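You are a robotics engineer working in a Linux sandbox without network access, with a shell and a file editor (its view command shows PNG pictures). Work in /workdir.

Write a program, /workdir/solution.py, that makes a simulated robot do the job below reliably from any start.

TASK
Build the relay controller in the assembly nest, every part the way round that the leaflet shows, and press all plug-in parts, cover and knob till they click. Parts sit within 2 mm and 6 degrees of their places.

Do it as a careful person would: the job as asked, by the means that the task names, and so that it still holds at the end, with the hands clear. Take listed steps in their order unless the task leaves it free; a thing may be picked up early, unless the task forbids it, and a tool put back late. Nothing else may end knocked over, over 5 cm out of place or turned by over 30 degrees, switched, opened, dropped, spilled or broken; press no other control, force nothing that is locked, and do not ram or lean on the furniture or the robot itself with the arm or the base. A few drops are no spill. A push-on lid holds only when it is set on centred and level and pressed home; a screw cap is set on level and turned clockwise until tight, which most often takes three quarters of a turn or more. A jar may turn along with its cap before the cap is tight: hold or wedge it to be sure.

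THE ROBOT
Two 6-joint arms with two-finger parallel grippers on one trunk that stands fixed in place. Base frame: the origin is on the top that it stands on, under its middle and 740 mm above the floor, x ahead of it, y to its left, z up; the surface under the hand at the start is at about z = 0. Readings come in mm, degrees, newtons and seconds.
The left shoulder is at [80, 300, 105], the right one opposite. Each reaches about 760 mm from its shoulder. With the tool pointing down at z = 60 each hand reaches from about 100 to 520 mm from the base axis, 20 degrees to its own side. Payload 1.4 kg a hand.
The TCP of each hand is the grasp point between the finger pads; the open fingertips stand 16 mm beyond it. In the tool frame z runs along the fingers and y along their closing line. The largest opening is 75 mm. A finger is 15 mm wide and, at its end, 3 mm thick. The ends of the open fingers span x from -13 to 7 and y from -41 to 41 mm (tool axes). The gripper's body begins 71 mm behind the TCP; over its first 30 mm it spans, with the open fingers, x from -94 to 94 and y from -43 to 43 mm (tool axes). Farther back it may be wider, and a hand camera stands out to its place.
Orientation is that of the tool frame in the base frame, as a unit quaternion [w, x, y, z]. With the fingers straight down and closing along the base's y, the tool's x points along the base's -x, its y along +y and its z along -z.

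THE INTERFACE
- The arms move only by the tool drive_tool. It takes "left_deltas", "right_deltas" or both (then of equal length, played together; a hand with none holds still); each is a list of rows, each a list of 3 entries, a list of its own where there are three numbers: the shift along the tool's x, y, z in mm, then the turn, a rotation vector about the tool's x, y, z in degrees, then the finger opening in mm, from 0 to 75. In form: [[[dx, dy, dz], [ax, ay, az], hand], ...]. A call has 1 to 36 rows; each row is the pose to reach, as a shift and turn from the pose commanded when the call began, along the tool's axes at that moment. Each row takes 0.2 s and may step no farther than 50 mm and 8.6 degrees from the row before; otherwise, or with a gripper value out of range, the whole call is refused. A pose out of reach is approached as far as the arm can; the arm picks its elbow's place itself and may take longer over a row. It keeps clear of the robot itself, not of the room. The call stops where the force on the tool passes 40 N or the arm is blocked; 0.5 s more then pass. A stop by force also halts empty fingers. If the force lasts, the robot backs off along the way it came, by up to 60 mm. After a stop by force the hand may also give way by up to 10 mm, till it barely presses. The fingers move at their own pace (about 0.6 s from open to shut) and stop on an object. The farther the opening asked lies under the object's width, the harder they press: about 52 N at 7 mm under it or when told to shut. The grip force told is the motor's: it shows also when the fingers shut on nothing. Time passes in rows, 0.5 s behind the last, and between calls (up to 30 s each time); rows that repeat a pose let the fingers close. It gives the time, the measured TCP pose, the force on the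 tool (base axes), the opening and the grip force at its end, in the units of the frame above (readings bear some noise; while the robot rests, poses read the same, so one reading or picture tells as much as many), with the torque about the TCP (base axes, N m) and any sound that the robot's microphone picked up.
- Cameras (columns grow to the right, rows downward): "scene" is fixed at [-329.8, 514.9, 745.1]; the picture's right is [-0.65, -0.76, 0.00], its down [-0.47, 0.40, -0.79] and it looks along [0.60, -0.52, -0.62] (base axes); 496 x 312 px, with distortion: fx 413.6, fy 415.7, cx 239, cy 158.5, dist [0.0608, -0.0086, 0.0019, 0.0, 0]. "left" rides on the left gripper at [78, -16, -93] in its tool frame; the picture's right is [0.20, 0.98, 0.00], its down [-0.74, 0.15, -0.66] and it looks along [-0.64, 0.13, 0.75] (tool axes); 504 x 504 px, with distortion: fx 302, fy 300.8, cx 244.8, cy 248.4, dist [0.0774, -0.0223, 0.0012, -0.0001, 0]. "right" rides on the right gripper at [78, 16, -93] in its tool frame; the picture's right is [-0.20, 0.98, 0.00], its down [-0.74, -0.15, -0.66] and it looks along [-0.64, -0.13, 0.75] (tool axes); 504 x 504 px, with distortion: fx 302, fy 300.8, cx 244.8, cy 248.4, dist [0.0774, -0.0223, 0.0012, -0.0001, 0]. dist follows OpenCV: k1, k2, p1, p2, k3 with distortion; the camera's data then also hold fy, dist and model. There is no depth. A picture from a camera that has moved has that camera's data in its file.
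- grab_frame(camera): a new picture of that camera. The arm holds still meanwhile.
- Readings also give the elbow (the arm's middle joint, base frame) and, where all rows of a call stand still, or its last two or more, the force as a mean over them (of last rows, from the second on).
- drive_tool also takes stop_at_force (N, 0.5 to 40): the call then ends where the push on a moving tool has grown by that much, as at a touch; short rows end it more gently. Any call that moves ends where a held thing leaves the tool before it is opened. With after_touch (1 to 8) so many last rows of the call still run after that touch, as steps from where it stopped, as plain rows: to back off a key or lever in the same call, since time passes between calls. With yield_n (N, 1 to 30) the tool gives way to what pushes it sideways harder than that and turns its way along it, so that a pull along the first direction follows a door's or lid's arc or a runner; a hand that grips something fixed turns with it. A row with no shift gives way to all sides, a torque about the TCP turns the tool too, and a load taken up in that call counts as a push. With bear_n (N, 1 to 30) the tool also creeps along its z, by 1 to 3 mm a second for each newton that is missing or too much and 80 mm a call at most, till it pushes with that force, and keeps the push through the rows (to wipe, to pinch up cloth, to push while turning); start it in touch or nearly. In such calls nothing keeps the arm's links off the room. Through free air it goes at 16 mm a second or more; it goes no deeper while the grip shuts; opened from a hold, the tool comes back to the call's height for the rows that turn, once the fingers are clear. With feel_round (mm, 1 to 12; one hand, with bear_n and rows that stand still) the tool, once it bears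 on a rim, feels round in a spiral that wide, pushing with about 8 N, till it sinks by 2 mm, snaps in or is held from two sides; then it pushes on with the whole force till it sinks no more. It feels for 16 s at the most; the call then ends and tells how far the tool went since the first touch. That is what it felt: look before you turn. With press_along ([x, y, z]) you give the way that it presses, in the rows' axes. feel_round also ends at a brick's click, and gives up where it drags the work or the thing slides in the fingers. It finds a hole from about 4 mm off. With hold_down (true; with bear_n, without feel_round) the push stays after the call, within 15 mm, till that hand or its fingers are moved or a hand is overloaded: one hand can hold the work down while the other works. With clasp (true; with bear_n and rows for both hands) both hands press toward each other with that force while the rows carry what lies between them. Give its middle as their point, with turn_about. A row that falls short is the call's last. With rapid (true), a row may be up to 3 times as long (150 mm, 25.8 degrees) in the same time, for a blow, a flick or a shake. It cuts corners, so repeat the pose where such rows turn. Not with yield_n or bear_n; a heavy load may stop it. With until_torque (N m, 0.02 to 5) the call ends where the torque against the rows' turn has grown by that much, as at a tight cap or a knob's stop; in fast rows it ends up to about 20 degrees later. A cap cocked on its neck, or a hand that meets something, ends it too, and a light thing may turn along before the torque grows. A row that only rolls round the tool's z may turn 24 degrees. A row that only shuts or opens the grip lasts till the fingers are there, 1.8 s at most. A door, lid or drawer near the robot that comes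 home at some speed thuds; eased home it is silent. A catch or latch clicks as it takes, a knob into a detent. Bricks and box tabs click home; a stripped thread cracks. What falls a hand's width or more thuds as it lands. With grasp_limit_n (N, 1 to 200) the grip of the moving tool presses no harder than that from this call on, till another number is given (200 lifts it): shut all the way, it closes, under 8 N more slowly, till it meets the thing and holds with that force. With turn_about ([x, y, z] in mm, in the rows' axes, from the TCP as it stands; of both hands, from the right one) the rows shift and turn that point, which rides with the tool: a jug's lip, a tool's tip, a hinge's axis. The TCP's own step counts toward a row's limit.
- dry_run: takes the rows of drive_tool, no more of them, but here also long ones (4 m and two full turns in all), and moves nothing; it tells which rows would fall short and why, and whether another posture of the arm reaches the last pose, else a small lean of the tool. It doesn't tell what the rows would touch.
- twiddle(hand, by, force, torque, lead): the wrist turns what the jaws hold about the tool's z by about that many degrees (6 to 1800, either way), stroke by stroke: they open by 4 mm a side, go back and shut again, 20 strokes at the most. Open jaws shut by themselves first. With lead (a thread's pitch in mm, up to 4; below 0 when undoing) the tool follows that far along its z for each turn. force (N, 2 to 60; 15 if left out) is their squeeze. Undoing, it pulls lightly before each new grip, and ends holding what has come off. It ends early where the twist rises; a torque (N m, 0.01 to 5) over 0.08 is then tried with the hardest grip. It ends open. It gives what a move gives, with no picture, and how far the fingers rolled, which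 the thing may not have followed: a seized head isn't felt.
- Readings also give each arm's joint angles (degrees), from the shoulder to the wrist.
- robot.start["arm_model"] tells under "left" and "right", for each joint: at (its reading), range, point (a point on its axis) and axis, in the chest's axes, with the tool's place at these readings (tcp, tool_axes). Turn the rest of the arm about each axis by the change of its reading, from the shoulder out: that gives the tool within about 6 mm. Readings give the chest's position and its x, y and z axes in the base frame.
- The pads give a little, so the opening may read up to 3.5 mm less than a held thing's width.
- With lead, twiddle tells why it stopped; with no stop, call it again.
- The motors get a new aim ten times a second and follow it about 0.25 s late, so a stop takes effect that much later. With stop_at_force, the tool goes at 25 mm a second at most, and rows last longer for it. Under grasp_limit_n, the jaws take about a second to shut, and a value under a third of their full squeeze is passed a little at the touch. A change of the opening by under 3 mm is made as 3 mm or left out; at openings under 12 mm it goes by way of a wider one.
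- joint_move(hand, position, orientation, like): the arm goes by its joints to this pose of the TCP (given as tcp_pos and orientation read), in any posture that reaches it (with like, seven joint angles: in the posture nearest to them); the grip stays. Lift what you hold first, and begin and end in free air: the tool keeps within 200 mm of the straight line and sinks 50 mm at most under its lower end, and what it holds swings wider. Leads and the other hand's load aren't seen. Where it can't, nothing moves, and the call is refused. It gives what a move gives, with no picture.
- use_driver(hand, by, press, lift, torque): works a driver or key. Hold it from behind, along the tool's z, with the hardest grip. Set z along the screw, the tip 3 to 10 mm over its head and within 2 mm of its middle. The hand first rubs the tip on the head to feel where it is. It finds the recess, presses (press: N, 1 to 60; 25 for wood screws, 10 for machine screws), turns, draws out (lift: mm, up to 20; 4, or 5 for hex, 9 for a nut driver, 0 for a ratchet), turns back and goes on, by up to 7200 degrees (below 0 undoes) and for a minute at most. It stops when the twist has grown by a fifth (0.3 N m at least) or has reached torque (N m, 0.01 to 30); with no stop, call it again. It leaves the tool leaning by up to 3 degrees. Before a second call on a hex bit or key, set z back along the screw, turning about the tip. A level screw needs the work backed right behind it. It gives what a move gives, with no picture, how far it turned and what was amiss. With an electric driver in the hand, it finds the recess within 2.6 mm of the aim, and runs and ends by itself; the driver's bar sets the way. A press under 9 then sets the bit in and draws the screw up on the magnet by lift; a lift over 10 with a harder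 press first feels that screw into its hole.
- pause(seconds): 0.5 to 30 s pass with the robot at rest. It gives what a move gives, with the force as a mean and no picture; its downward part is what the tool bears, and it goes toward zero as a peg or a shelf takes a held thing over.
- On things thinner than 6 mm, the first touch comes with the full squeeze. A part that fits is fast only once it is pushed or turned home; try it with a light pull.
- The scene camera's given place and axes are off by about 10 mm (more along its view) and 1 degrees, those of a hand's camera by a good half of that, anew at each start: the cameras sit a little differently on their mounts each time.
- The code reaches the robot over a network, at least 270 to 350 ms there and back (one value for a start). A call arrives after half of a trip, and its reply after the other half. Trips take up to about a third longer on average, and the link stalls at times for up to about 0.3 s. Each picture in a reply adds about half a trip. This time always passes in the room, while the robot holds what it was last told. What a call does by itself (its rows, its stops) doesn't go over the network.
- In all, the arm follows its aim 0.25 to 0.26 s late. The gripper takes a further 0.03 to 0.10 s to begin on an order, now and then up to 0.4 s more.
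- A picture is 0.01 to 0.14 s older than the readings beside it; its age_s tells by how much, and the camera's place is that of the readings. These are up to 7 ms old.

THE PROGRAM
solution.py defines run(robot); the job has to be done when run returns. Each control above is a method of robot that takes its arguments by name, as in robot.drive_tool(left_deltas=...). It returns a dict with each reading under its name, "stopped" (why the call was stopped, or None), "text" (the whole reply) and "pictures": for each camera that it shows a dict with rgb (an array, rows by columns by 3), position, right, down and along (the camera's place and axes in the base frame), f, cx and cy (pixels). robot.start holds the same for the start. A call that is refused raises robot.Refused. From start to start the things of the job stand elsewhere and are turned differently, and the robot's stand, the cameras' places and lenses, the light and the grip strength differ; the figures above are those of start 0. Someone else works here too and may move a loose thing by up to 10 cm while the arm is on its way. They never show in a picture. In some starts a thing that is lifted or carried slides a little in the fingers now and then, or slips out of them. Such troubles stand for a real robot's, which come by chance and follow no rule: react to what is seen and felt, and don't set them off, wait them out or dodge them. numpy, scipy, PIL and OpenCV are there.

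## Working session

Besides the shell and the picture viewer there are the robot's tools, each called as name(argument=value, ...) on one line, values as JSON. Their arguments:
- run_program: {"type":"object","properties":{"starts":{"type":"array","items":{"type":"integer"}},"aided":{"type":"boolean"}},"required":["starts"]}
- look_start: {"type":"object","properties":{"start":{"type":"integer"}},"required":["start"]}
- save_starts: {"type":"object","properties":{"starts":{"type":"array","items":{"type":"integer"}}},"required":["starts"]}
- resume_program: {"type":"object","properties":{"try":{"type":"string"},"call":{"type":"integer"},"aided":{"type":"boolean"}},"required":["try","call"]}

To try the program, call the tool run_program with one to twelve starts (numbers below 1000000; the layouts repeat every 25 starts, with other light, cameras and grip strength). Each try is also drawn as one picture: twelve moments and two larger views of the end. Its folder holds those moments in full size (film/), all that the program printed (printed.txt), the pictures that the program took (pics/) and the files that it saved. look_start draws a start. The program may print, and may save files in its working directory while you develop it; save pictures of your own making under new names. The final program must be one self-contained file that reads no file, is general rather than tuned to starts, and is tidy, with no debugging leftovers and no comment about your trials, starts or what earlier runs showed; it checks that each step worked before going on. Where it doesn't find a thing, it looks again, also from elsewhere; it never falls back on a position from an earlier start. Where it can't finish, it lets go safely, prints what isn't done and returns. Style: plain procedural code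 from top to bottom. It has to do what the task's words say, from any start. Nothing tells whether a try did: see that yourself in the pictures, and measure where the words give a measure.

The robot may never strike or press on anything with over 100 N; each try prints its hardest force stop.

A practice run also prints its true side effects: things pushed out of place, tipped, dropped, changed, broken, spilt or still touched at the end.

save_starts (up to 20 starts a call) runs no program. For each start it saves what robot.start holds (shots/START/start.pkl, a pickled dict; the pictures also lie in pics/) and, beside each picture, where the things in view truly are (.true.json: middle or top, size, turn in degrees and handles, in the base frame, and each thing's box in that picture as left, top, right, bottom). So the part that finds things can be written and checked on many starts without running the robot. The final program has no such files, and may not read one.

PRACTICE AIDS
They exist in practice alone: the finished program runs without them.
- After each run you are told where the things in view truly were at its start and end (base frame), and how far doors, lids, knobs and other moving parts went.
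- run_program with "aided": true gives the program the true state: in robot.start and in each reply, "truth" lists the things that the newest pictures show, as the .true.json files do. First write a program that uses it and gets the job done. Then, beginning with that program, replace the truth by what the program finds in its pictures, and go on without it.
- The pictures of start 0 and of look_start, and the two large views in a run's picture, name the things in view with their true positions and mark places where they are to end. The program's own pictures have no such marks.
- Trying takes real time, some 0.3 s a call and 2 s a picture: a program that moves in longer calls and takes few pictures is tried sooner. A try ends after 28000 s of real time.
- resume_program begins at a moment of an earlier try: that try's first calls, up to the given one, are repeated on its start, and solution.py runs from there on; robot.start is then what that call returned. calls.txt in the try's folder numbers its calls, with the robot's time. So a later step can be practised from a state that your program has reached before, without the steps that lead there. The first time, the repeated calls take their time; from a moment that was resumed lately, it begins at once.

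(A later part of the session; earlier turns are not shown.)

```bash
cd /workdir; cat dev/dbg.py exp/resume.py exp/drop.py exp/full.py dev/logger.py; tail -60 runs/030_start603/dbg.txt
```

```text
from lib import *
import lib,pickle,time,sys
from zoom import zoom,tile,load,frames
np.set_printoptions(precision=2,suppress=True,linewidth=200)
def overlay(pic,scene,cam=None,box=None,s=400,gamma=.8,ks=None,pad=10):
    cam=camera_pose(pic) if cam is None else cam; sc=[(m,inverse(cam)@T) for m,T in scene]
    SS=[edge_samples(pic,*sc[k],sc[:k]+sc[k+1:]) for k in (ks or range(len(sc)))]; SS=[S for S in SS if S is not None]
    if box is None:
        if SS: p=np.vstack([S['pixels'] for S in SS]); box=np.r_[p.min(0)-pad,p.max(0)+pad].astype(int)
        else: box=np.array([0,0,504,504])
    box=np.array(box)
    if s>50: s=s/max(box[2]-box[0],box[3]-box[1])
    im=zoom(pic['rgb'],[int(b) for b in box],s,gamma,grid=0)
    for S in SS:
        for p,h in zip((S['pixels']-box[:2]+.5)*s-.5,S['coloured']): cv2.circle(im,(int(p[0]*16),int(p[1]*16)),12,(255,0,255) if h else (0,255,255),-1,cv2.LINE_AA,4)
    return im
def label(im,t): cv2.putText(im,str(t),(3,14),0,.5,(255,0,0),1); return im
class Start:
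    def __init__(s,L): s.start=L[0][2]
def replay(run,n,tags=None):
    """{tag: (state at the mark, pictures taken since the previous mark)}"""
    L=load(run,n); begin(Start(L)); out={}; raw=[]
    for name,k,r in L[1:]:
        if name=='grab_frame': raw.append((r['pictures'][k['camera']],k['camera'],dict(NOW['joints']),dict(NOW['gap'])))
        elif name=='mark':
            if tags is None or k['tag'] in tags: out[k['tag']]=(r,raw)
            raw=[]
        elif isinstance(r,dict) and 'left_tcp_pos' in r: note(r)
    return out
def enter(state,raw=()):
    NOW.update(pickle.loads(pickle.dumps(state))); keep=dict(NOW['joints']),dict(NOW['gap']); P=[]
    for p,h,j,g in raw:
        NOW['joints'],NOW['gap']=j,g; P.append(develop(p,h))
    NOW['joints'],NOW['gap']=keep
    return P
def marks(run,n):
    """list of (tag, call, state, raw pictures since the previous mark)"""
    L=load(run,n); begin(Start(L)); out=[]; raw=[]
    for name,k,r in L[1:]:
        if name=='grab_frame': raw.append((r['pictures'][k['camera']],k['camera'],dict(NOW['joints']),dict(NOW['gap'])))
        elif name=='mark': out.append((k['tag'],k['call'],r,raw)); raw=[]
        elif isinstance(r,dict) and 'left_tcp_pos' in r: note(r)
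    return out
def at(run,n,call,M={}):
    if (run,n) not in M: M.clear(); M[run,n]=marks(run,n)
    tag,c,st,raw=next(m for m in M[run,n] if m[1]>=call); return enter(st,raw)
def scene_of(*names): return [(SHAPES[NOW['things'][k]['kind']],NOW['things'][k]['pose']) for k in names]
def calls(run,n): return [x for x in load(run,n) if x[0] not in('mark','start')]
def pic(L,i): return label(L[i-1][2]['pictures'][L[i-1][1]['camera']]['rgb'].copy(),i)
def last_pic(L,i):
    while L[i-1][0]!='grab_frame': i-=1
    return pic(L,i)
def asm(T=None):
    nest=NOW['things']['nest']['pose']; T=nest if T is None else T
    return [(SHAPES[t['kind']],T@inverse(nest)@t['pose']) for t in NOW['things'].values() if t['built'] or t['name']=='nest']
def held(): return [(SHAPES[t['kind']],t['pose']) for t in NOW['held'].values()]
def run(robot):
    robot=Logged(robot); restore(robot,27,513,'dropped cover'); note(robot.start); NOW['misses'].clear()
    for name in ['cover','display']:
        for attempt in range(2):
            try:
                NOW['doubt']=12*attempt+12; calibrate(); free_hands()
                hand=fetch(name); say('RECOVERED',name,attempt); mark('held '+name); free_hands(); break
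            except (Trouble,robot.Refused) as t: say('TROUBLE',t); mark('trouble '+name)
    mark('end')
def drop(name,lean,height):
    th=locate(name); ways=ways_to_take(th,th['pose'])
    if not ways: raise Trouble('no way')
    take(th,ways[0]); hand=ways[0]['hand']; way=way_held(hand); th=NOW['held'][hand]
    turn=hinge(0,np.radians(lean))
    for T in [raised(T,height)@turn@yawed(0) for T in free_places(th,np.eye(4))]+[raised(T,height)@inverse(turn) for T in free_places(th,np.eye(4))]:
        tool=T@way['tool']; q=joints_for(hand,tool,4)
        if q is not None and arm_leeways(hand,q,surroundings([th])).min()>20 and leeway([(SHAPES[th['kind']]['bulk'],raised(T,-height))],surroundings([th],-100),50)>15:
            reach(hand,tool); set_jaws(hand,th['width']+15); set_jaws(hand,0)
            try: held_by(hand)
            except Trouble: pass
            return
    raise Trouble('no place to drop')
def run(robot):
    robot=Logged(robot); begin(robot); survey()
    for name,lean,height in [('cover',38,90),('display',45,70),('display',-45,60),('knob',60,40)]:
        try:
            NOW['doubt']=0
            if name in NOW['things'] and distance_from_shoulder(middle_of(NOW['things'][name]))>560: continue
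            drop(name,lean,height); mark('dropped '+name)
        except Trouble as t:
            say('NO DROP',name,t)
            try: free_hands()
            except Trouble: pass
            continue
        for attempt in range(3):
            try:
                NOW['doubt']=12*attempt; calibrate(); free_hands()
                hand=fetch(name); say('RECOVERED',name,attempt); NOW['doubt']=0; mark('held '+name); free_hands(); break
            except (Trouble,robot.Refused) as t: say('TROUBLE',t); mark('trouble '+name)
            if NOW['reply']['t']>1300: break
        if NOW['reply']['t']>1300: break
    mark('end')
class Capped(BaseException): pass
_send=send
def send(*a,**k):
    if NOW['reply']['t']>CAP: raise Capped()
    return _send(*a,**k)
CAP=2600
_run=run
def run(robot):
    try: _run(Logged(robot))
    except Capped: say('CAPPED')
    except Exception: say(_tb.format_exc())
    mark('end')
# ---- development logging
import pickle as _pk, time as _tm, traceback as _tb
np.set_printoptions(precision=2,suppress=True,linewidth=200)
class Logged:
    def __init__(s,r): s.r=r; s.start=r.start; s.Refused=r.Refused; s.n=0; s.f=open('log.pkl','wb'); _pk.dump(('start',{},r.start),s.f); s.t0=_tm.time()
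    def mark(s,tag):
        _pk.dump(('mark',dict(tag=tag,call=s.n),{k:v for k,v in NOW.items() if k!='robot'}),s.f); s.f.flush()
        say('##',tag,'real',round(_tm.time()-s.t0),'cpu',round(_tm.process_time()))
    def __getattr__(s,name):
        def f(**k):
            try: r=getattr(s.r,name)(**k)
            except s.Refused as e:
                _pk.dump((name,k,str(e)),s.f); s.f.flush(); say('REFUSED',name,e); raise
            s.n+=1; _pk.dump((name,k,r),s.f); s.f.flush(); return r
        return f
def restore(robot,run,start,tag):
    f=open(f'/workdir/runs/{run:03d}_start{start}/log.pkl','rb')
    while True:
        n,k,r=_pk.load(f)
        if n=='mark' and k['tag']==tag: break
    NOW.clear(); NOW.update(r,robot=robot); robot.n=k['call']
_dbg=open('dbg.txt','w')
def say(*a): print('%4d %5.0f'%(NOW['robot'].n,NOW['reply']['t']),*a,file=_dbg,flush=True)
def mark(tag): NOW['robot'].mark(tag)
 294   664    settled 0 [ 0.99  1.66 -0.58]
 299   672    yellow relay 1 left q 0.78 lead 39 [375.5  36.2   1.1] [ 1.   -0.02  0.  ]
 301   677    yellow relay 2 left q 0.82 lead 89 [375.1  35.7   0.7] [ 1.  0. -0.]
 301   677    flat True 0.83 [375.   35.9   1. ] [ 1.  0. -0.]
 301   677 carry yellow relay None None
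 301   677    hook -5 15
 301   677 move yellow relay [] ('left', np.float64(0.0), array([13.75, 23.82,  0.  ]))
 304   688    sight q 0.83 [111]
 305   690    settled 0 [ 0.52 -0.02  0.26]
 310   698    yellow relay 1 left q 0.81 lead 1 [381.9  48.5   1.8] [ 1. -0.  0.]
 312   704    yellow relay 2 left q 0.78 lead 21 [382.5  48.9   1.3] [ 1.   -0.01 -0.  ]
 314   710    yellow relay 3 left q 0.78 lead 67 [382.1  48.8   0.9] [ 1. -0. -0.]
 314   710    flat False 0.78 [381.9  48.9   1.4] [ 1. -0. -0.]
 314   710 carry yellow relay None None
 314   710 move yellow relay [] None
 314   710 TROUBLE the yellow relay can't be moved
 314   710 ## trouble yellow relay real 1155 cpu 170
 316   720    yellow relay 1 left q 0.77 lead 14 [383.1  49.6   0.5] [ 1.   -0.01 -0.  ]
 318   726    yellow relay 2 left q 0.78 lead 43 [382.3  49.    0.9] [ 1.   -0.01 -0.  ]
 318   726    flat False 0.79 [382.   49.2   1.3] [ 1. -0. -0.]
 318   726 carry yellow relay None None
 318   726 move yellow relay [] None
 318   726 TROUBLE the yellow relay can't be moved
 318   726 ## trouble yellow relay real 1192 cpu 189
 322   753    yellow relay 1 left q 0.79 lead 8 [381.7  48.6   0.6] [1.   0.01 0.02]
 324   758    yellow relay 2 left q 0.80 lead 55 [382.2  49.    0.3] [ 1.    0.01 -0.  ]
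 324   758    flat False 0.80 [381.7  48.9   1. ] [ 1.  0. -0.]
 324   758 carry yellow relay None None
 324   758 move yellow relay [] None
 324   758 TROUBLE the yellow relay can't be moved
 324   758 ## trouble yellow relay real 1230 cpu 195
 326   766    yellow relay 1 left q 0.75 lead 7 [383.1  49.5  -0.1] [1. 0. 0.]
 328   772    yellow relay 2 left q 0.79 lead 47 [382.2  48.8   0.6] [ 1. -0.  0.]
 328   772    flat False 0.77 [381.7  49.1   1.5] [ 1. -0. -0.]
 328   772 carry yellow relay None None
 328   772 move yellow relay [] None
 328   772 TROUBLE the yellow relay can't be moved
 328   772 ## trouble yellow relay real 1262 cpu 212
 330   792    yellow relay 1 left q 0.78 lead 19 [382.3  48.5   1.1] [ 1.   -0.01 -0.  ]
 332   797    yellow relay 2 left q 0.82 lead 67 [382.5  49.2   0.9] [ 1.   -0.   -0.01]
 332   797    flat False 0.82 [382.2  49.4   1.3] [ 1. -0. -0.]
 332   797 carry yellow relay None None
 332   797 move yellow relay [] None
 332   797 TROUBLE the yellow relay can't be moved
 332   797 ## trouble yellow relay real 1307 cpu 231
 336   823    yellow relay 1 left q 0.77 lead 12 [382.   48.8   0.9] [1.   0.01 0.02]
 338   829    yellow relay 2 left q 0.81 lead 43 [382.5  49.4   0.6] [ 1.    0.01 -0.  ]
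 338   829    flat False 0.79 [381.9  49.4   1.4] [ 1.  0. -0.]
 338   829 carry yellow relay None None
 338   829 move yellow relay [] None
 338   829 TROUBLE the yellow relay can't be moved
 338   829 ## trouble yellow relay real 1356 cpu 247
 340   848    yellow relay 1 left q 0.78 lead 5 [382.8  49.6   0. ] [ 1. -0. -0.]
 342   854    yellow relay 2 left q 0.79 lead 46 [382.2  48.9   0.5] [ 1. -0. -0.]
 342   854    flat False 0.78 [381.7  49.2   1.3] [ 1. -0. -0.]
 342   854 carry yellow relay None None
 342   854 move yellow relay [] None
 342   854 TROUBLE the yellow relay can't be moved
 342   854 ## trouble yellow relay real 1400 cpu 263
 344   874 ## end real 1417 cpu 263
```

```bash
cd /workdir; grep -n "" runs/030_start603/dbg.txt | sed -n '95,175p' | cut -c1-200; cat src/60_motion.py
```

```text
95: 157   311 carry yellow relay None None
96: 157   311    hook -5 14
97: 157   311 move yellow relay [] ('right', np.float64(0.0), array([-24.43,  -8.89,   0.  ]))
98: 160   332    sight q 0.83 [123]
99: 161   334    settled 0 [ 0.07 -0.64  1.06]
100: 166   342    yellow relay 1 right q 0.84 lead 33 [272.6 -60.3   6.2] [ 1.   -0.02  0.01]
101: 168   349    yellow relay 2 right q 0.83 lead 78 [272.9 -58.9   6.2] [ 1.    0.   -0.01]
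102: 168   349    flat True 0.83 [272.9 -58.9   6.2] [ 1.  0. -0.]
103: 168   349 carry yellow relay ('right', 24) 5
104: 168   349 ## plan yellow relay real 563 cpu 66
105: 170   356    sight q 0.84 [123]
106: 170   356    hover [ 2.1 -0.5  2.8  0.1 -0.2  0.2]
107: 171   358    settled 0 [-0.51 -0.07 -1.06]
108: 174   362    closed [-0.8 -0.3 -0.3 -0.1 -0.   0.1] 28.1 29.0
109: 176   363    held q 0.76 [0.76] [-0.6  0.  -0.5 -0.1  0.2  0. ] 2
110: 176   363 carry yellow relay ('right', 0) 0
111: 178   368    held q 0.72 [0.72] [ 0.7 -0.2  0.4 -0.1  0.5  0.2] 2
112: 180   372    sight q 0.85 [102]
113: 180   372    hover [ 1.6 -1.7  3.8 -0.3  0.2  0.4]
114: 181   374    settled 0 [0.04 0.63 0.28]
115: 184   377    closed [-0.2  0.6  1.  -0.1 -0.1 -0.1] 28.1 29.0
116: 187   380    held q 0.81 [0.81] [ 0.2  0.8  0.4 -0.1  0.1  0.4] 2
117: 187   380 carry yellow relay ('left', 0) None
118: 187   380 ## held yellow relay real 621 cpu 67
119: 189   389       stopped: stopped in row 12 (left hand): the held thing left the tool; the commanded pose is now the measured one
120: 190   390 TROUBLE the left arm was stopped on its way: stopped in row 12 (left hand): the held thing left the tool; the commanded pose is now the measured one
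121: 190   390 ## trouble yellow relay real 636 cpu 67
122: 191   391 TROUBLE the yellow relay slipped out of the fingers
123: 191   391 ## trouble yellow relay real 638 cpu 67
124: 195   398    yellow relay 1 left q 0.54 lead 13 [425.5 195.   47.2] [-0.06  0.92 -0.39]
125: 197   405    yellow relay 1 left q 0.60 lead 17 [491.8 121.    2.3] [ 0.96  0.18 -0.23]
126: 199   410    yellow relay blank 0.06
127: 201   412    yellow relay blank 0.04
128: 203   415    yellow relay blank 0.07
129: 207   421    yellow relay 1 left q 0.47 lead 97 [424.8 202.5   5. ] [0.08 0.12 0.99]
130: 209   427    yellow relay blank 0.22
131: 211   432    yellow relay 1 left q 0.49 lead 9 [390.  213.7   6.5] [0.92 0.35 0.17]
132: 213   437    yellow relay 1 left q 0.42 lead 9 [391.9 213.4   6.8] [0.85 0.46 0.25]
133: 215   447    yellow relay 2 left q 0.48 lead 64 [392.3 214.2   6.3] [-0.78 -0.6   0.21]
134: 217   451    yellow relay 3 left q 0.39 lead 130 [426.1 190.9  21. ] [ 0.18 -0.98  0.06]
135: 255   516    yellow relay 1 left q 0.48 lead 7 [420.5  35.4  24.5] [ 0.08  0.95 -0.3 ]
136: 257   520    yellow relay 2 left q 0.85 lead 175 [426.8  26.8   0.7] [ 1.    0.01 -0.02]
137: 257   520    flat False 0.84 [426.5  26.9   0.8] [ 1.    0.   -0.01]
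138: 257   520 carry yellow relay None None
139: 257   520 move yellow relay [] None
140: 257   520 TROUBLE the yellow relay can't be moved
141: 257   520 ## trouble yellow relay real 883 cpu 114
142: 259   551    yellow relay 1 left q 0.84 lead 57 [427.1  28.1  -0.6] [ 1.   -0.01  0.  ]
143: 261   558    yellow relay 2 left q 0.84 lead 140 [426.5  27.7   0.4] [ 1.    0.01 -0.01]
144: 261   558    flat False 0.84 [426.1  27.9   0.9] [ 1.    0.   -0.01]
145: 261   558 carry yellow relay None None
146: 261   558    hook -5 18
147: 261   558 move yellow relay [] ('left', np.float64(0.0), array([-30.07,  10.94,   0.  ]))
148: 263   573    sight q 0.78 [52]
149: 264   575    settled 0 [-1.63  0.34 -1.35]
150: 269   583    yellow relay 1 left q 0.84 lead 4 [409.9  33.9   1.5] [ 1.   -0.01  0.02]
151: 271   590    yellow relay 2 left q 0.85 lead 94 [409.8  34.    1.3] [ 1.    0.01 -0.02]
152: 271   590    flat False 0.85 [409.6  34.    1.6] [ 1.    0.   -0.01]
153: 271   590 carry yellow relay None None
154: 271   590    hook -5 15
155: 271   590 move yellow relay [] ('left', np.float64(14.999999999999996), array([13.75, 23.82,  0.  ]))
156: 273   611    sight q 0.85 [81]
157: 274   613    settled 0 [-0.1   0.84 -1.19]
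158: 279   621    yellow relay 1 left q 0.85 lead 85 [417.1  47.3   1.1] [ 1.   -0.01 -0.02]
159: 281   626    yellow relay 2 left q 0.85 lead 153 [417.6  48.3   0.7] [ 1.   -0.   -0.01]
160: 281   626    flat False 0.84 [417.5  48.5   1. ] [ 1.    0.   -0.01]
161: 281   626 carry yellow relay None None
162: 281   626    hook -5 20
163: 281   626 move yellow relay [] ('left', np.float64(29.999999999999993), array([-35.,   0.,   0.]))
164: 283   639    sight q 0.84 [113]
165: 284   641    settled 0 [-0.39  0.01  0.42]
166: 289   651    yellow relay 1 left q 0.84 lead 51 [396.7  47.1   1.1] [ 1.    0.01 -0.  ]
167: 291   656    yellow relay 2 left q 0.86 lead 197 [396.8  47.    0.4] [ 1.    0.01 -0.01]
168: 291   656    flat True 0.86 [396.5  46.9   0.7] [ 1.    0.   -0.01]
169: 291   656 carry yellow relay None None
170: 291   656    hook -5 22
171: 291   656 move yellow relay [] ('left', np.float64(0.0), array([-32.89, -11.97,   0.  ]))
172: 293   662    sight q 0.82 [130]
173: 294   664    settled 0 [ 0.99  1.66 -0.58]
174: 299   672    yellow relay 1 left q 0.78 lead 39 [375.5  36.2   1.1] [ 1.   -0.02  0.  ]
175: 301   677    yellow relay 2 left q 0.82 lead 89 [375.1  35.7   0.7] [ 1.  0. -0.]
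# ---------------------------------------------------------------- moving

class Trouble(Exception):
    """A step went wrong, and has to be tried again."""


class NoWay(Trouble):
    """An arm can't get there without touching something."""


LEVERS = np.array([450, 420, 330, 220, 150, 110])
FRICTION = np.radians([0.18, 0.22, 0.2, 0.3, 0.25, 0.25])
STIFFNESS = np.array([80, 80, 80, 30, 16, 15])
PARKINGS = np.radians([[turn, lean, 80 - lean, 80, 90, 0] for lean in (-28, -10) for turn in (-25, -55, -85)])


def stride(a, b):
    """About how many mm the arm sweeps between two sets of joint angles."""
    return np.linalg.norm((np.asarray(b) - a) * LEVERS, axis=-1)


def route(hand, goal, margin):
    """A path of joint angles from the hand's command to a goal that keeps some margin from everything, or None."""
    start, chance = NOW["command"][hand], NOW["chance"]
    table = np.vstack([surroundings(floor=1.6 * margin), table_of(arm_bulks(OTHER[hand], NOW["joints"][OTHER[hand]]))])
    ends = [(q, arm_leeways(hand, q, table, 60) - 1.5) for q in (start, goal)]

    def spare_room(q):
        needed = np.min([np.minimum(room + margin ** 2 / 2400 * stride(q, end), margin) for end, room in ends], 0)
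        return min((arm_leeways(hand, q, table, 60) - needed).min(), wrist_radius(q) - 45)

    def clear(a, b):
        done, length = 0, stride(a, b) + 1e-6
        while done < length:
            room = spare_room(a + (b - a) * done / length)
            if room < 0:
                return False
            done += 5 + 0.8 * room
        return True

    if clear(start, goal):
        return [start, goal]
    vias = [joints_for(hand, T) for q in (start, goal) for tool in [tool_pose(hand, q)]
            for T in (tool @ shift(z=-50), raised(tool, 45), raised(tool, 100))]
    vias += [(start + goal) / 2 - np.radians([0, lift, 0, 0, 0, 0]) for lift in (8, 20)]
    trees = [[start]], [[goal]]
    for attempt in range(100):
        via = vias[attempt] if attempt < len(vias) else (chance.dirichlet([0.6, 0.6, 0.4]) @ [start, goal, PARKINGS[0]]
                                                        + chance.normal(0, chance.uniform(0.05, 0.4), 6))
        if via is None or spare(via) < 2 or spare_room(via) < 0:
            continue
        links = [next((path for path in sorted(tree, key=lambda p: stride(p[-1], via))[:3] if clear(path[-1], via)), None) for tree in trees]
        if all(links):
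            path, short = links[0] + [via] + links[1][::-1], [0]
            while short[-1] < len(path) - 1:
                short.append(next(k for k in range(len(path) - 1, 0, -1) if k == short[-1] + 1 or clear(path[short[-1]], path[k])))
            return [path[k] for k in short]
        for tree, path in zip(trees, links):
            if path:
                tree.append(path + [via])
    return None


def travel(hand, goal, opening=None):
    """Goes through free air to some joint angles, after parking the other arm if it is in the way."""
    other = OTHER[hand]
    ends = [table_of(arm_bulks(hand, q)) for q in (NOW["joints"][hand], goal)]

    def room(q):
        return min(leeway(arm_bulks(other, q), table, 80) for table in ends)

    if other not in NOW["held"] and room(NOW["joints"][other]) < 70:
        clear = [q for q in PARKINGS if arm_leeways(other, q, surroundings()).min() > 25]
        best = max(clear + [NOW["joints"][other]], key=room)
        if room(best) > room(NOW["joints"][other]) + 10:
            drive(other, best)
    if other not in NOW["held"] and route(hand, goal, 22) is None and stride(NOW["joints"][other], PARKINGS).min() > 30:
        drive(other, PARKINGS[0])
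    drive(hand, goal, opening)


def drive(hand, goal, opening=None):
    """Goes to some joint angles; goes back if the robot finds the way too near to its own body."""
    path = next(filter(None, (route(hand, goal, margin) for margin in (22, 14, 8))), None)
    if path is None:
        raise NoWay(f"there is no clear way for the {hand} arm")
    NOW["trim"][hand] = np.zeros(6)
    rows = [row for leg in zip(path, path[1:]) for row in in_between(hand, leg)]
    stopped = send({hand: rows}, opening)
    if not stopped and stride(NOW["joints"][hand], goal) > 8:
        say("   short by", round(stride(NOW["joints"][hand], goal)))
        restate(hand)
        if stride(NOW["joints"][hand], goal) < 60:
            stopped = send({hand: in_between(hand, [NOW["joints"][hand], goal])})
    if stopped:
        raise Trouble(f"the {hand} arm was stopped on its way: {stopped}")
    if stride(NOW["joints"][hand], goal) > 14:
        restate(hand)
        send({hand: [path[0], *rows[:stride(NOW["joints"][hand], rows).argmin()]][::-1]})
        restate(hand)
        raise NoWay(f"the {hand} arm doesn't get through")


def line_rows(hand, T, step):
    """Rows that take the tool straight to T, about step mm at a time, each leading by the joints' friction."""
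    first = NOW["joints"][hand]
    origin = tool_pose(hand)
    change = untwist(inverse(origin) @ T)
    count = int(max(np.linalg.norm(change[:3]) / step, np.degrees(np.linalg.norm(change[3:])) / min(6, step / 2))) + 1
    rows = [joints_for(hand, origin @ twist(change * (k + 1) / count), -0.5) for k in range(count)]
    if any(q is None for q in rows):
        raise Trouble(f"the {hand} arm can't reach that far")
    return [q + NOW["trim"][hand] + FRICTION * np.tanh((q - first) / np.radians(0.15)) for q in rows]


def glide(hand, T, step=12, opening=None, **options):
    return send({hand: line_rows(hand, T, step)}, opening, **options)


def settle(hand, T, points, slack, axis=(0, 0, 1)):
    """Goes to a tool pose nearby, again and again till some points of the tool frame stray from an axis by less than slack."""
    for _ in range(7):
        if glide(hand, T, 9):
            raise Trouble(f"the {hand} hand was stopped")
        miss = moved(T, points) - moved(tool_pose(hand), points)
        if np.linalg.norm(miss - 0.6 * np.outer(miss @ axis, axis), axis=1).max() < slack:
            break
        NOW["trim"][hand] = (0.85 * NOW["trim"][hand] + 0.35 * (joints_for(hand, T, -1) - NOW["joints"][hand])).clip(-0.015, 0.015)
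    say("   settled", _, miss.mean(0))


def bend(hand, q, point):
    """The change of the joints' command with which a point of the tool frame presses straight down with 1 N."""
    frames = true_chain(hand, q)
    torques = np.cross(joint_axes(hand, frames), moved(frames[-1], point) - frames[:6, :3, 3]) @ (0, 0, -0.001)
    return torques * (1 / STIFFNESS + SAG)


def push(hand, point, forces):
    """Presses straight down at a point of the tool frame and lets off again, with one force after the other till it clicks."""
    start, per_newton = NOW["command"][hand], bend(hand, NOW["joints"][hand], point)
    for force in forces:
        shares = [*np.linspace(0, 1, force // 4 + 2)[1:], 1, 1, 1, 1, 1, 0.7, 0.4, 0.15]
        if send({hand: [start + share * force * per_newton for share in shares]}):
            return
        say("   push", force)
        if NOW["clicks"]:
            break
    restate(hand)


def set_jaws(hand, opening, **options):
    send({hand: [NOW["command"][hand]]}, opening, **options)
    for _ in range(3):
        before = NOW["gap"][hand]
        if abs(before - opening) < 2.5:
            break
        send({hand: [NOW["command"][hand]]})
        if abs(NOW["gap"][hand] - before) < 0.5:
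            break


DOWN = pitched(180)
STANCES = [pose(Rotation.from_rotvec(np.radians(tilt) * np.array([np.cos(way), np.sin(way), 0])).as_matrix()) @ yawed(yaw) @ DOWN
           for tilt, ways in ((0, 1), (18, 6), (36, 8), (54, 8), (72, 8)) for way in np.arange(ways) * 2 * np.pi / ways
           for yaw in range(0, 360, 24)]


AIMS = unit(np.array([(0, -0.4, 1), (-0.42, -0.35, 1), (0.42, -0.35, 1), (-0.5, 0.05, 1), (0.5, 0.05, 1)]))


def viewpoints(hands, target, distance, dislike, avoid=()):
    """Some hands with joint angles, the best first, for a clear view of a point in the free part of the picture.

    dislike gives a cost, in mm of travel, for the direction from the point to the camera.
    avoid are more (bulk, pose) to keep clear of and to look past.
    """
    options, found = [], []
    for hand, aim, stance in itertools.product(hands, AIMS, STANCES):
        camera = stance @ camera_seat(hand)
        toward = -camera[:3, :3] @ aim
        if toward[2] > 0.35:
            cost = dislike(toward) + 200 * abs(aim[0])
            options += [(cost + 600 * abs(far - 1), hand, stance, target + toward * distance * far - camera[:3, 3])
                        for far in (0.85, 1, 1.2, 1.5, 1.9)]
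    tall = [(SHAPES[t["kind"]]["bulk"], t["pose"]) for t in NOW["things"].values() if SHAPES[t["kind"]]["corners"][-1, 2] > 36]
    table = np.vstack([surroundings(), table_of([(FIXTURES, np.eye(4)), *avoid])])
    blockers = table_of([(bulk, T) for bulk, T in [(FIXTURES, np.eye(4)), *avoid, *tall]
                         if bulk["padding"] or np.linalg.norm((T @ bulk["middle"])[:3] - target) > 90])
    for cost, hand, stance, place in sorted(options, key=lambda option: option[0]):
        T = pose(stance[:3, :3], place)
        q = joints_for(hand, T, 4) if place[2] > 35 else None
        if q is not None:
            eye = (T @ camera_seat(hand))[:, 3]
            sight = np.linspace(np.append(target + 50 * unit(eye[:3] - target), 1), eye, 30)
            if (blockers @ sight.T).max(1).min() > 5 and arm_leeways(hand, q, np.vstack([table, PILLARS[OTHER[hand]]["planes"]])).min() > 22:
                found.append((cost + 0.45 * stride(q, NOW["joints"][hand]), hand, q))
        if len(found) == 40 or found and cost > min(option[0] for option in found):
            break
    return [option[1:] for option in sorted(found, key=lambda option: option[0])]


def go_to_one(postures, opening=None):
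    """Goes to the first of some (hand, joint angles) that there is a way to; gives that hand, or None."""
    for hand, q in postures[:1] + postures[1::4][:3]:
        try:
            travel(hand, q, opening)
            return hand
        except NoWay:
            continue
    return None


def look_at(target, distance, dislike=lambda toward: 300 * abs(toward[2] - 0.9)):
    """A picture of a place from a free hand, or None if there is nowhere to look from."""
    hand = go_to_one(viewpoints([hand for hand in SIDE if hand not in NOW["held"]], np.array(target, float), distance, dislike))
    return hand and snap(hand)
```

```bash
cd /workdir; sed -n 1,300p src/40_vision.py
```

```text
# ---------------------------------------------------------------- seeing
# A picture is the robot's dict with a few more entries. A scene is a list of (shape, pose).

def project(picture, points):
    """Pixels of points given in the camera's frame."""
    depth = np.maximum(points[..., 2], 1)
    x, y = points[..., 0] / depth, points[..., 1] / depth
    k1, k2, p1, p2 = picture["dist"][:4]
    r = np.minimum(x * x + y * y, 2.0)
    gain = 1 + k1 * r + k2 * r * r
    return np.stack([picture["f"] * (x * gain + 2 * p1 * x * y + p2 * (r + 2 * x * x)) + picture["cx"],
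                     picture["fy"] * (y * gain + p1 * (r + 2 * y * y) + 2 * p2 * x * y) + picture["cy"]], -1)


def rays(picture, pixels):
    """Directions in the camera's frame, with z = 1, of some pixels."""
    lens = np.array([[picture["f"], 0, picture["cx"]], [0, picture["fy"], picture["cy"]], [0, 0, 1]])
    flat = cv2.undistortPoints(np.array(pixels, float).reshape(-1, 1, 2), lens, np.array(picture["dist"], float))[:, 0]
    return np.column_stack([flat, np.ones(len(flat))])


def camera_pose(picture):
    return tool_pose(picture["hand"], picture["joints"]) @ camera_seat(picture["hand"])


def cast(scene, directions):
    """Depth, paint, face normal and scene index of what rays meet; the scene is in the camera's frame."""
    count = len(directions)
    nearness, paint = np.full(count, 1e-6, np.float32), np.zeros(count, int)
    normal, owner = np.zeros((count, 3)), np.full(count, -1)
    columns = directions.T.astype(np.float32)
    for index, (shape, T) in enumerate(scene):
        planes = shape["planes"] @ inverse(T)
        scaled = (planes[..., :3] / -planes[..., 3:]).astype(np.float32)
        front, solids = planes[..., 3] > 0, np.arange(len(planes))[:, None]
        sides = []
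        for side, filler in ((front, 9), (~front & planes[..., :3].any(2), -9)):
            order = np.argsort(~side, 1, "stable")[:, :max(1, side.sum(1).max())]
            rows = np.where(side[solids, order, None], scaled[solids, order], np.float32([0, 0, filler]))
            sides.append((order, (rows.reshape(-1, 3) @ columns).reshape(*order.shape, count)))
        enter = sides[0][1].min(1)
        enter[(enter < sides[1][1].max(1)) | (enter > 1)] = 0
        hit = np.flatnonzero(enter.max(0) > nearness)
        solid = enter[:, hit].argmax(0)
        nearness[hit], owner[hit], paint[hit] = enter[solid, hit], index, shape["paint"][solid]
        normal[hit] = planes[solid, sides[0][0][solid, sides[0][1][solid, :, hit].argmin(1)], :3]
    return 1 / nearness, paint, normal, owner


def overlapping(picture, scene, pixels):
    """Those members of a scene in the camera's frame that may show among some pixels."""
    low, high = pixels.min(0) - 6, pixels.max(0) + 6
    kept = []
    for shape, T in scene:
        corners = moved(T, shape["corners"])
        outline = project(picture, corners)
        if corners[:, 2].max() > 0 and (corners[:, 2].min() < 10 or (outline.max(0) > low).all() and (outline.min(0) < high).all()):
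            kept.append((shape, T))
    return kept


def edge_samples(picture, shape, T, others):
    """Points on those edges of a shape that should show, with the change across each of colour and of tint alone."""
    dots = shape["dots"]
    points, tangents = moved(T, dots[:, :3]), dots[:, 3:6] @ T[:3, :3].T
    pixels = project(picture, points)
    along = project(picture, points + 0.1 * tangents) - pixels
    scale = np.linalg.norm(along, axis=1) * 10
    inside = (points[:, 2] > 20) & (pixels > 4).all(1) & (pixels < np.array(picture["rgb"].shape[1::-1]) - 5).all(1)
    run = np.cumsum(inside * scale * np.linalg.norm(np.diff(dots[:, :3], axis=0, prepend=0), axis=1).clip(0, 3))
    spaced = np.diff(run // max(2.5, run[-1] / 2500), prepend=-1) > 0
    index = np.flatnonzero(inside & spaced & (dots[:, 6] * scale > 0.9))
    index = index[~picture["covered"][pixels[index, 1].astype(int), pixels[index, 0].astype(int)]]
    if len(index) < 6:
        return None
    scene = [(shape, T)] + overlapping(picture, others, pixels[index])
    index = index[cast(scene, points[index] / points[index, 2:])[0] > points[index, 2] - 0.25]
    if len(index) < 6:
        return None
    across = unit(along[index])[:, ::-1] * (-1, 1)
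    sight, aside = points[index] / points[index, 2:], np.column_stack([across, np.zeros(len(index))]) / picture["f"]
    (depth_a, paint_a, normal_a, owner_a), (depth_b, paint_b, normal_b, owner_b) = (cast(scene, sight + s * aside) for s in (-0.4, 0.4))
    coloured = paint_a != paint_b
    folded = ((normal_a * normal_b).sum(1) < 0.85) | (np.abs(depth_a - depth_b) > 2.5)
    width = np.where(coloured, 1.4, 3.0)[:, None]
    alone = (cast(scene, sight - width * aside)[1] == paint_a) & (cast(scene, sight + width * aside)[1] == paint_b)
    keep = (coloured | folded) & alone & ((owner_a == 0) | (owner_b == 0))
    if keep.sum() < 6:
        return None
    change = PALETTE[paint_b[keep]] - PALETTE[paint_a[keep]]
    tint = change - change.mean(1, keepdims=True)
    return dict(points=dots[index[keep], :3], pixels=pixels[index[keep]], across=across[keep], coloured=coloured[keep],
                changes=np.stack([unit(change), 1.3 * unit(tint) * (np.linalg.norm(tint, axis=1, keepdims=True) > 25)], 2))


def find_edges(picture, samples, reach):
    """Adds to each sample the offsets and strengths of the best edges within reach pixels across it."""
    offsets = np.arange(-reach - 1, reach + 1.01, 0.5)
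    line = samples["pixels"][:, None] + samples["across"][:, None] * offsets[:, None]
    along = samples["across"][:, None, ::-1] * (1, -1)
    profile = sum(cv2.remap(picture["colour"], (line + k * along).astype(np.float32), None, cv2.INTER_CUBIC,
                            borderMode=cv2.BORDER_REPLICATE) for k in (-1, 0, 1)) / 3
    slope = (profile[:, 3:] + profile[:, 2:-1] - profile[:, 1:-2] - profile[:, :-3]) / 2
    offsets = (offsets[3:] + offsets[:-3]) / 2
    score = np.where(samples["coloured"][:, None], (slope @ samples["changes"]).max(2), np.linalg.norm(slope, axis=2))
    middle = score[:, 1:-1]
    peaks = np.where((middle > score[:, :-2]) & (middle >= score[:, 2:]) & (middle > 2), middle, 0)
    best, row = np.argsort(-peaks, 1)[:, :4], np.arange(len(peaks))[:, None]
    a, b, c = score[row, best], score[row, best + 1], score[row, best + 2]
    samples["offsets"] = offsets[best + 1] + 0.5 * np.clip(0.5 * (a - c) / np.minimum(a - 2 * b + c, -1e-6), -0.5, 0.5)
    strength = peaks[row, best]
    samples["strength"] = strength / (strength.max(1, keepdims=True) + 1e-6) * strength / (strength + 8)


def match_edges(samples, expected, width):
    """For each sample, the offset of the edge that it most likely belongs to, and how sure that is."""
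    weights = samples["strength"] * np.exp(-0.5 * ((samples["offsets"] - expected[:, None]) / width) ** 2)
    total = weights.sum(1)
    return (weights * samples["offsets"]).sum(1) / (total + 1e-12), total / (total + 0.1)


def edge_term(view, shape, frame, local, width, play, signs=(1,)):
    """What a view, a (picture, camera pose, scene of other things), tells of a shape at frame @ local; None if it doesn't show.

    play is how far the shape may seem off in this view alone: mm in any direction, mm along the line of sight, and degrees.
    signs tell how each of the unknown twists of frame moves the shape in this view.
    """
    picture, camera, others = view
    back = inverse(camera)
    carrier = back @ frame
    samples = edge_samples(picture, shape, carrier @ local, [(s, back @ P) for s, P in others])
    if samples is None:
        return None
    find_edges(picture, samples, int(2.5 * width + 1))
    points = moved(local, samples["points"])
    seen = moved(carrier, points)
    pull = np.column_stack([samples["across"], -(samples["across"] * seen[:, :2]).sum(1) / seen[:, 2]])
    pull = pull * picture["f"] / seen[:, 2:] @ carrier[:3, :3]
    sight = np.append(unit(inverse(carrier)[:3, 3]), (0, 0, 0)) * play[1]
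    return dict(picture=picture, seen=carrier, local=local, samples=samples, slopes=np.hstack([pull, np.cross(points, pull)]),
                play=np.diag(variances([play[0]] * 3 + [play[2]] * 3)) + np.outer(sight, sight), mixing=np.kron(signs, np.eye(6)),
                step=np.zeros(6), before=np.zeros(6))


def best_step(terms, stiffness, state, width):
    """The step of the unknown twists, which now stand at state, that draws all terms' shapes best onto their edges."""
    for narrow in np.linspace(width, 0.55 * width, 5):
        matrix, vector = stiffness, -stiffness @ state
        for term in terms:
            slopes = term["slopes"]
            target, weight = match_edges(term["samples"], slopes @ term["step"], narrow)
            weight = weight * np.where(term["samples"]["coloured"], 1, 0.5) / (4 * max(narrow, 0.6) ** 2)
            term["matrix"], term["vector"] = slopes.T @ (slopes * weight[:, None]), slopes.T @ (weight * target)
            soften = np.linalg.inv(np.eye(6) + term["matrix"] @ term["play"])
            term["firm"], term["pull"] = soften @ term["matrix"], soften @ (term["vector"] + term["matrix"] @ term["before"])
            matrix, vector = matrix + term["mixing"].T @ term["firm"] @ term["mixing"], vector + term["mixing"].T @ term["pull"]
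        step = np.linalg.solve(matrix, vector)
        for term in terms:
            term["offset"] = term["play"] @ (term["pull"] - term["firm"] @ term["mixing"] @ step)
            term["step"] = term["mixing"] @ step + term["offset"] - term["before"]
    return step


def sighting_of(term):
    """What is kept of a term: its equations, and how many of the sought edge points were found."""
    found = match_edges(term["samples"], term["slopes"] @ term["step"], 0.6)[1][term["samples"]["coloured"]]
    return dict({key: term[key] for key in ("view", "seen", "local", "matrix", "vector")}, found=found.sum(), sought=len(found) + 3,
                hand=term["picture"]["hand"], joints=term["picture"]["joints"])


def share_found(sightings):
    return sum(s["found"] for s in sightings) / max(1, sum(s["sought"] for s in sightings))


def least_share(sightings):
    """The share of the edges that were found in the worst of those views that show enough of them."""
    return min([s["found"] / s["sought"] for s in sightings if s["sought"] > 18], default=share_found(sightings))


def fit(views, shape, T, spread, widths=(4, 2, 1.2, 0.8), frame=None, play=(1, 0, 0.3)):
    """Draws a shape onto the edges in some views. spread tells how far T may be off, in mm and degrees along the axes of frame.

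    Gives the pose, the share of the edges that were found, and a sighting for each view that shows the shape.
    """
    frame = pose(None, moved(T, shape["middle"])) if frame is None else frame
    local, state, offsets = inverse(frame) @ T, np.zeros(6), np.zeros((len(views), 6))
    for width in widths:
        terms = [edge_term(view, shape, frame @ twist(state) @ twist(offset), local, width, play if len(views) > 1 else (0, 0, 0))
                 for view, offset in zip(views, offsets)]
        terms = [dict(term, view=k, before=offsets[k].copy()) for k, term in enumerate(terms) if term]
        if not terms:
            return T, 0.0, []
        state = untwist(twist(state) @ twist(best_step(terms, np.diag(1 / variances(spread)), state, width)))
        for term in terms:
            offsets[term["view"]] = term["offset"]
    sightings = [sighting_of(term) for term in terms]
    return frame @ twist(state) @ local, share_found(sightings), sightings


# Ranges of hue (degrees), saturation and brightness of each paint, once the colours are balanced on the mat.
TINTS = {"mat": (152, 190, 0.115, 0.4, 65, 235), "pale": (-99, 399, -1, 0.13, 95, 999), "dark": (-99, 399, -1, 2, -99, 92),
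         "yellow": (39, 62, 0.3, 2, 70, 999), "orange": (11, 38, 0.35, 2, 50, 999), "red": (-14, 10, 0.4, 2, 50, 999),
         "teal": (175, 192, 0.41, 2, 55, 999), "green": (115, 155, 0.37, 2, 40, 999), "pcb": (154, 174, 0.38, 2, 40, 220),
         "olive": (66, 102, 0.22, 2, 55, 999), "blue": (196, 226, 0.36, 2, 52, 999), "pink": (-45, -6, 0.1, 0.4, 110, 999),
         "grey": (190, 270, -1, 0.4, -99, 160)}


def tint_table():
    """For 64 levels of red, green and blue: the odds, from 0 to 255, of each paint."""
    levels = np.arange(64, dtype=np.float32) * 5 + 2.5
    hue, saturation, value = cv2.cvtColor(np.array(np.meshgrid(levels, levels, levels, indexing="ij")).reshape(3, 1, -1).T.copy(),
                                          cv2.COLOR_RGB2HSV)[:, 0].T
    odds = np.ones((len(hue), len(PAINTS)))
    for paint, ranges in TINTS.items():
        for k, (level, soft) in enumerate([((hue + 60) % 360 - 60, 6), (saturation, 0.07), (value, 40)]):
            odds[:, PAINTS.index(paint)] *= np.clip(np.minimum(level - ranges[2 * k], ranges[2 * k + 1] - level) / soft + 0.5, 0, 1)
    odds[:, PAINTS.index("dark")] *= 1 - 0.7 * odds[:, 3:10].max(1)
    odds[:, PAINTS.index("grey")] = odds[:, [PAINTS.index("grey"), PAINTS.index("dark")]].max(1)
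    odds[:, PAINTS.index("hole")] = odds[:, PAINTS.index("dark")]
    odds[:, PAINTS.index("steel")] = odds[:, PAINTS.index("digits")] = np.maximum(1 - odds[:, 3:12].max(1) - 0.7 * odds[:, 0], 0)
    return (odds * 255).astype(np.uint8)


TINT_TABLE = tint_table()


def outline_mask(picture, placed, grow=0):
    """The pixels covered by some (bulk, pose in the world)."""
    mask = np.zeros(picture["rgb"].shape[:2], np.uint8)
    back = inverse(camera_pose(picture))
    for bulk, T in placed:
        x, y, z = (back @ T @ bulk["middle"])[:3]
        for cloud in bulk["clouds"] if max(abs(x), abs(y)) - z < 1.5 * bulk["radius"] else []:
            points = moved(back @ T, cloud)
            if points[:, 2].min() < 40:
                points = np.vstack([(points[::3, None] + (points - points[::3, None]) * part).reshape(-1, 3) for part in (0.25, 0.5, 0.75, 1)])
            points = points[(points[:, 2] > 15) & (np.abs(points[:, :2]).max(1) < 3 * points[:, 2])]
            if len(points):
                cv2.fillConvexPoly(mask, cv2.convexHull(project(picture, points).round().astype(np.int32)), 1)
    return cv2.dilate(mask, np.ones((2 * grow + 1, 2 * grow + 1), np.uint8)) > 0


def cover_robot(picture):
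    """Marks where the robot shows in a picture: all of it as hidden, and as covered but for its fingers and what lies behind a held thing."""
    back = inverse(camera_pose(picture))
    depth = min([(back @ tool_pose(hand))[2, 3] for hand in NOW["held"]], default=np.inf)
    seen, covering = [], [(FIXTURES, np.eye(4))]
    for hand, (q, gap) in picture["hands"].items():
        frames = true_chain(hand, q)
        gripper = gripper_bulks(hand, frames[-1], gap)
        body = gripper[4:5] + link_bulks(frames)[:4] if hand == picture["hand"] else gripper[4:] + link_bulks(frames)
        seen += gripper[:4] + body
        covering += [(bulk, T) for bulk, T in body if (back @ T @ bulk["middle"])[2] < depth]
    picture["covered"] = outline_mask(picture, covering, 2)
    picture["robot"] = picture["hidden"] = picture["covered"] | outline_mask(picture, seen, 3)


def develop(picture, hand):
    """Adds the joint angles at a picture, its colours balanced on the mat, and the odds of each paint."""
    flange = pose(nearest_rotation(np.column_stack([picture[key] for key in ("right", "down", "along")])), picture["position"])
    colour = picture["rgb"].astype(np.float32)
    red, green, blue = colour[::4, ::4].reshape(-1, 3).T
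    mat = (red > 0.62 * green) & (red < 0.86 * green) & (blue > 0.87 * green) & (blue < 1.06 * green) & (green > 80)
    if mat.mean() > 0.04:
        NOW["balance"][hand] = PALETTE[0] / np.median([red[mat], green[mat], blue[mat]], 1)
    colour *= NOW["balance"][hand].astype(np.float32)
    levels = np.minimum(cv2.GaussianBlur(colour, (3, 3), 0.6) // 5, 63).astype(int)
    joints = dict(NOW["joints"], **{hand: unchain(hand, flange @ inverse(MOUNT[hand]), slack=1)})
    picture = dict(picture, hand=hand, joints=joints[hand], hands={h: (joints[h], NOW["gap"][h]) for h in SIDE},
                   colour=colour, odds=TINT_TABLE[levels @ (4096, 64, 1)])
    picture["ground"] = picture["odds"][..., 0]
    cover_robot(picture)
    return picture


def snap(hand):
    return develop(NOW["robot"].grab_frame(camera=hand)["pictures"][hand], hand)


def add_patches(kind):
    """Points on a shape's faces with their paints, and points that lie just outside its outline."""
    shape, chance = SHAPES[kind], np.random.default_rng(0)
    found = []
    for direction in unit(np.array(box(1, 1.1, 1.2) + [(0.1, 0, 1), (1, 0.1, 0), (-1, 0.1, 0)])):
        eye = pose(Rotation.align_vectors([-direction], [(0, 0, 1)])[0].as_matrix(), shape["middle"] + 20 * shape["radius"] * direction)
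        aims = moved(inverse(eye), chance.uniform(shape["corners"][0], shape["corners"][-1], (300, 3)))
        depth, paint, normal, owner = cast([(shape, inverse(eye))], aims / aims[:, 2:])
        rows = np.column_stack([moved(eye, aims / aims[:, 2:] * depth[:, None]), normal @ eye[:3, :3].T, paint])
        found.append(rows[(owner == 0) & ((rows[:, 5] > -0.5) | (kind in UPSET_TELLTALES))])
    found = np.vstack(found)
    found = found[(found[:, 6] != PAINTS.index("steel")) | (kind == "display")]
    weight = np.bincount(found[:, 6].astype(int))[found[:, 6].astype(int)] ** -0.5
    shape["patches"] = found[chance.choice(len(found), 80 if kind in UPSET_TELLTALES else 60, replace=False, p=weight / weight.sum())]
    gap, halo = 1.5 + 0.04 * shape["radius"], []
    for axis, a, b in itertools.product(range(3), (-1, 1), (-1, 1)):
        first, second = np.eye(3)[(axis + 1) % 3] * a, np.eye(3)[(axis + 2) % 3] * b
        number = int(1.5 + 7 * shape["half"][axis] / shape["radius"])
        for along in (np.arange(number) + 0.5) / number * 2 - 1:
            halo.append([*(shape["middle"] + (first + second) * (shape["half"] + gap) + np.eye(3)[axis] * along * shape["half"]), *first, *second])
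    shape["halo"] = np.array(halo)
```

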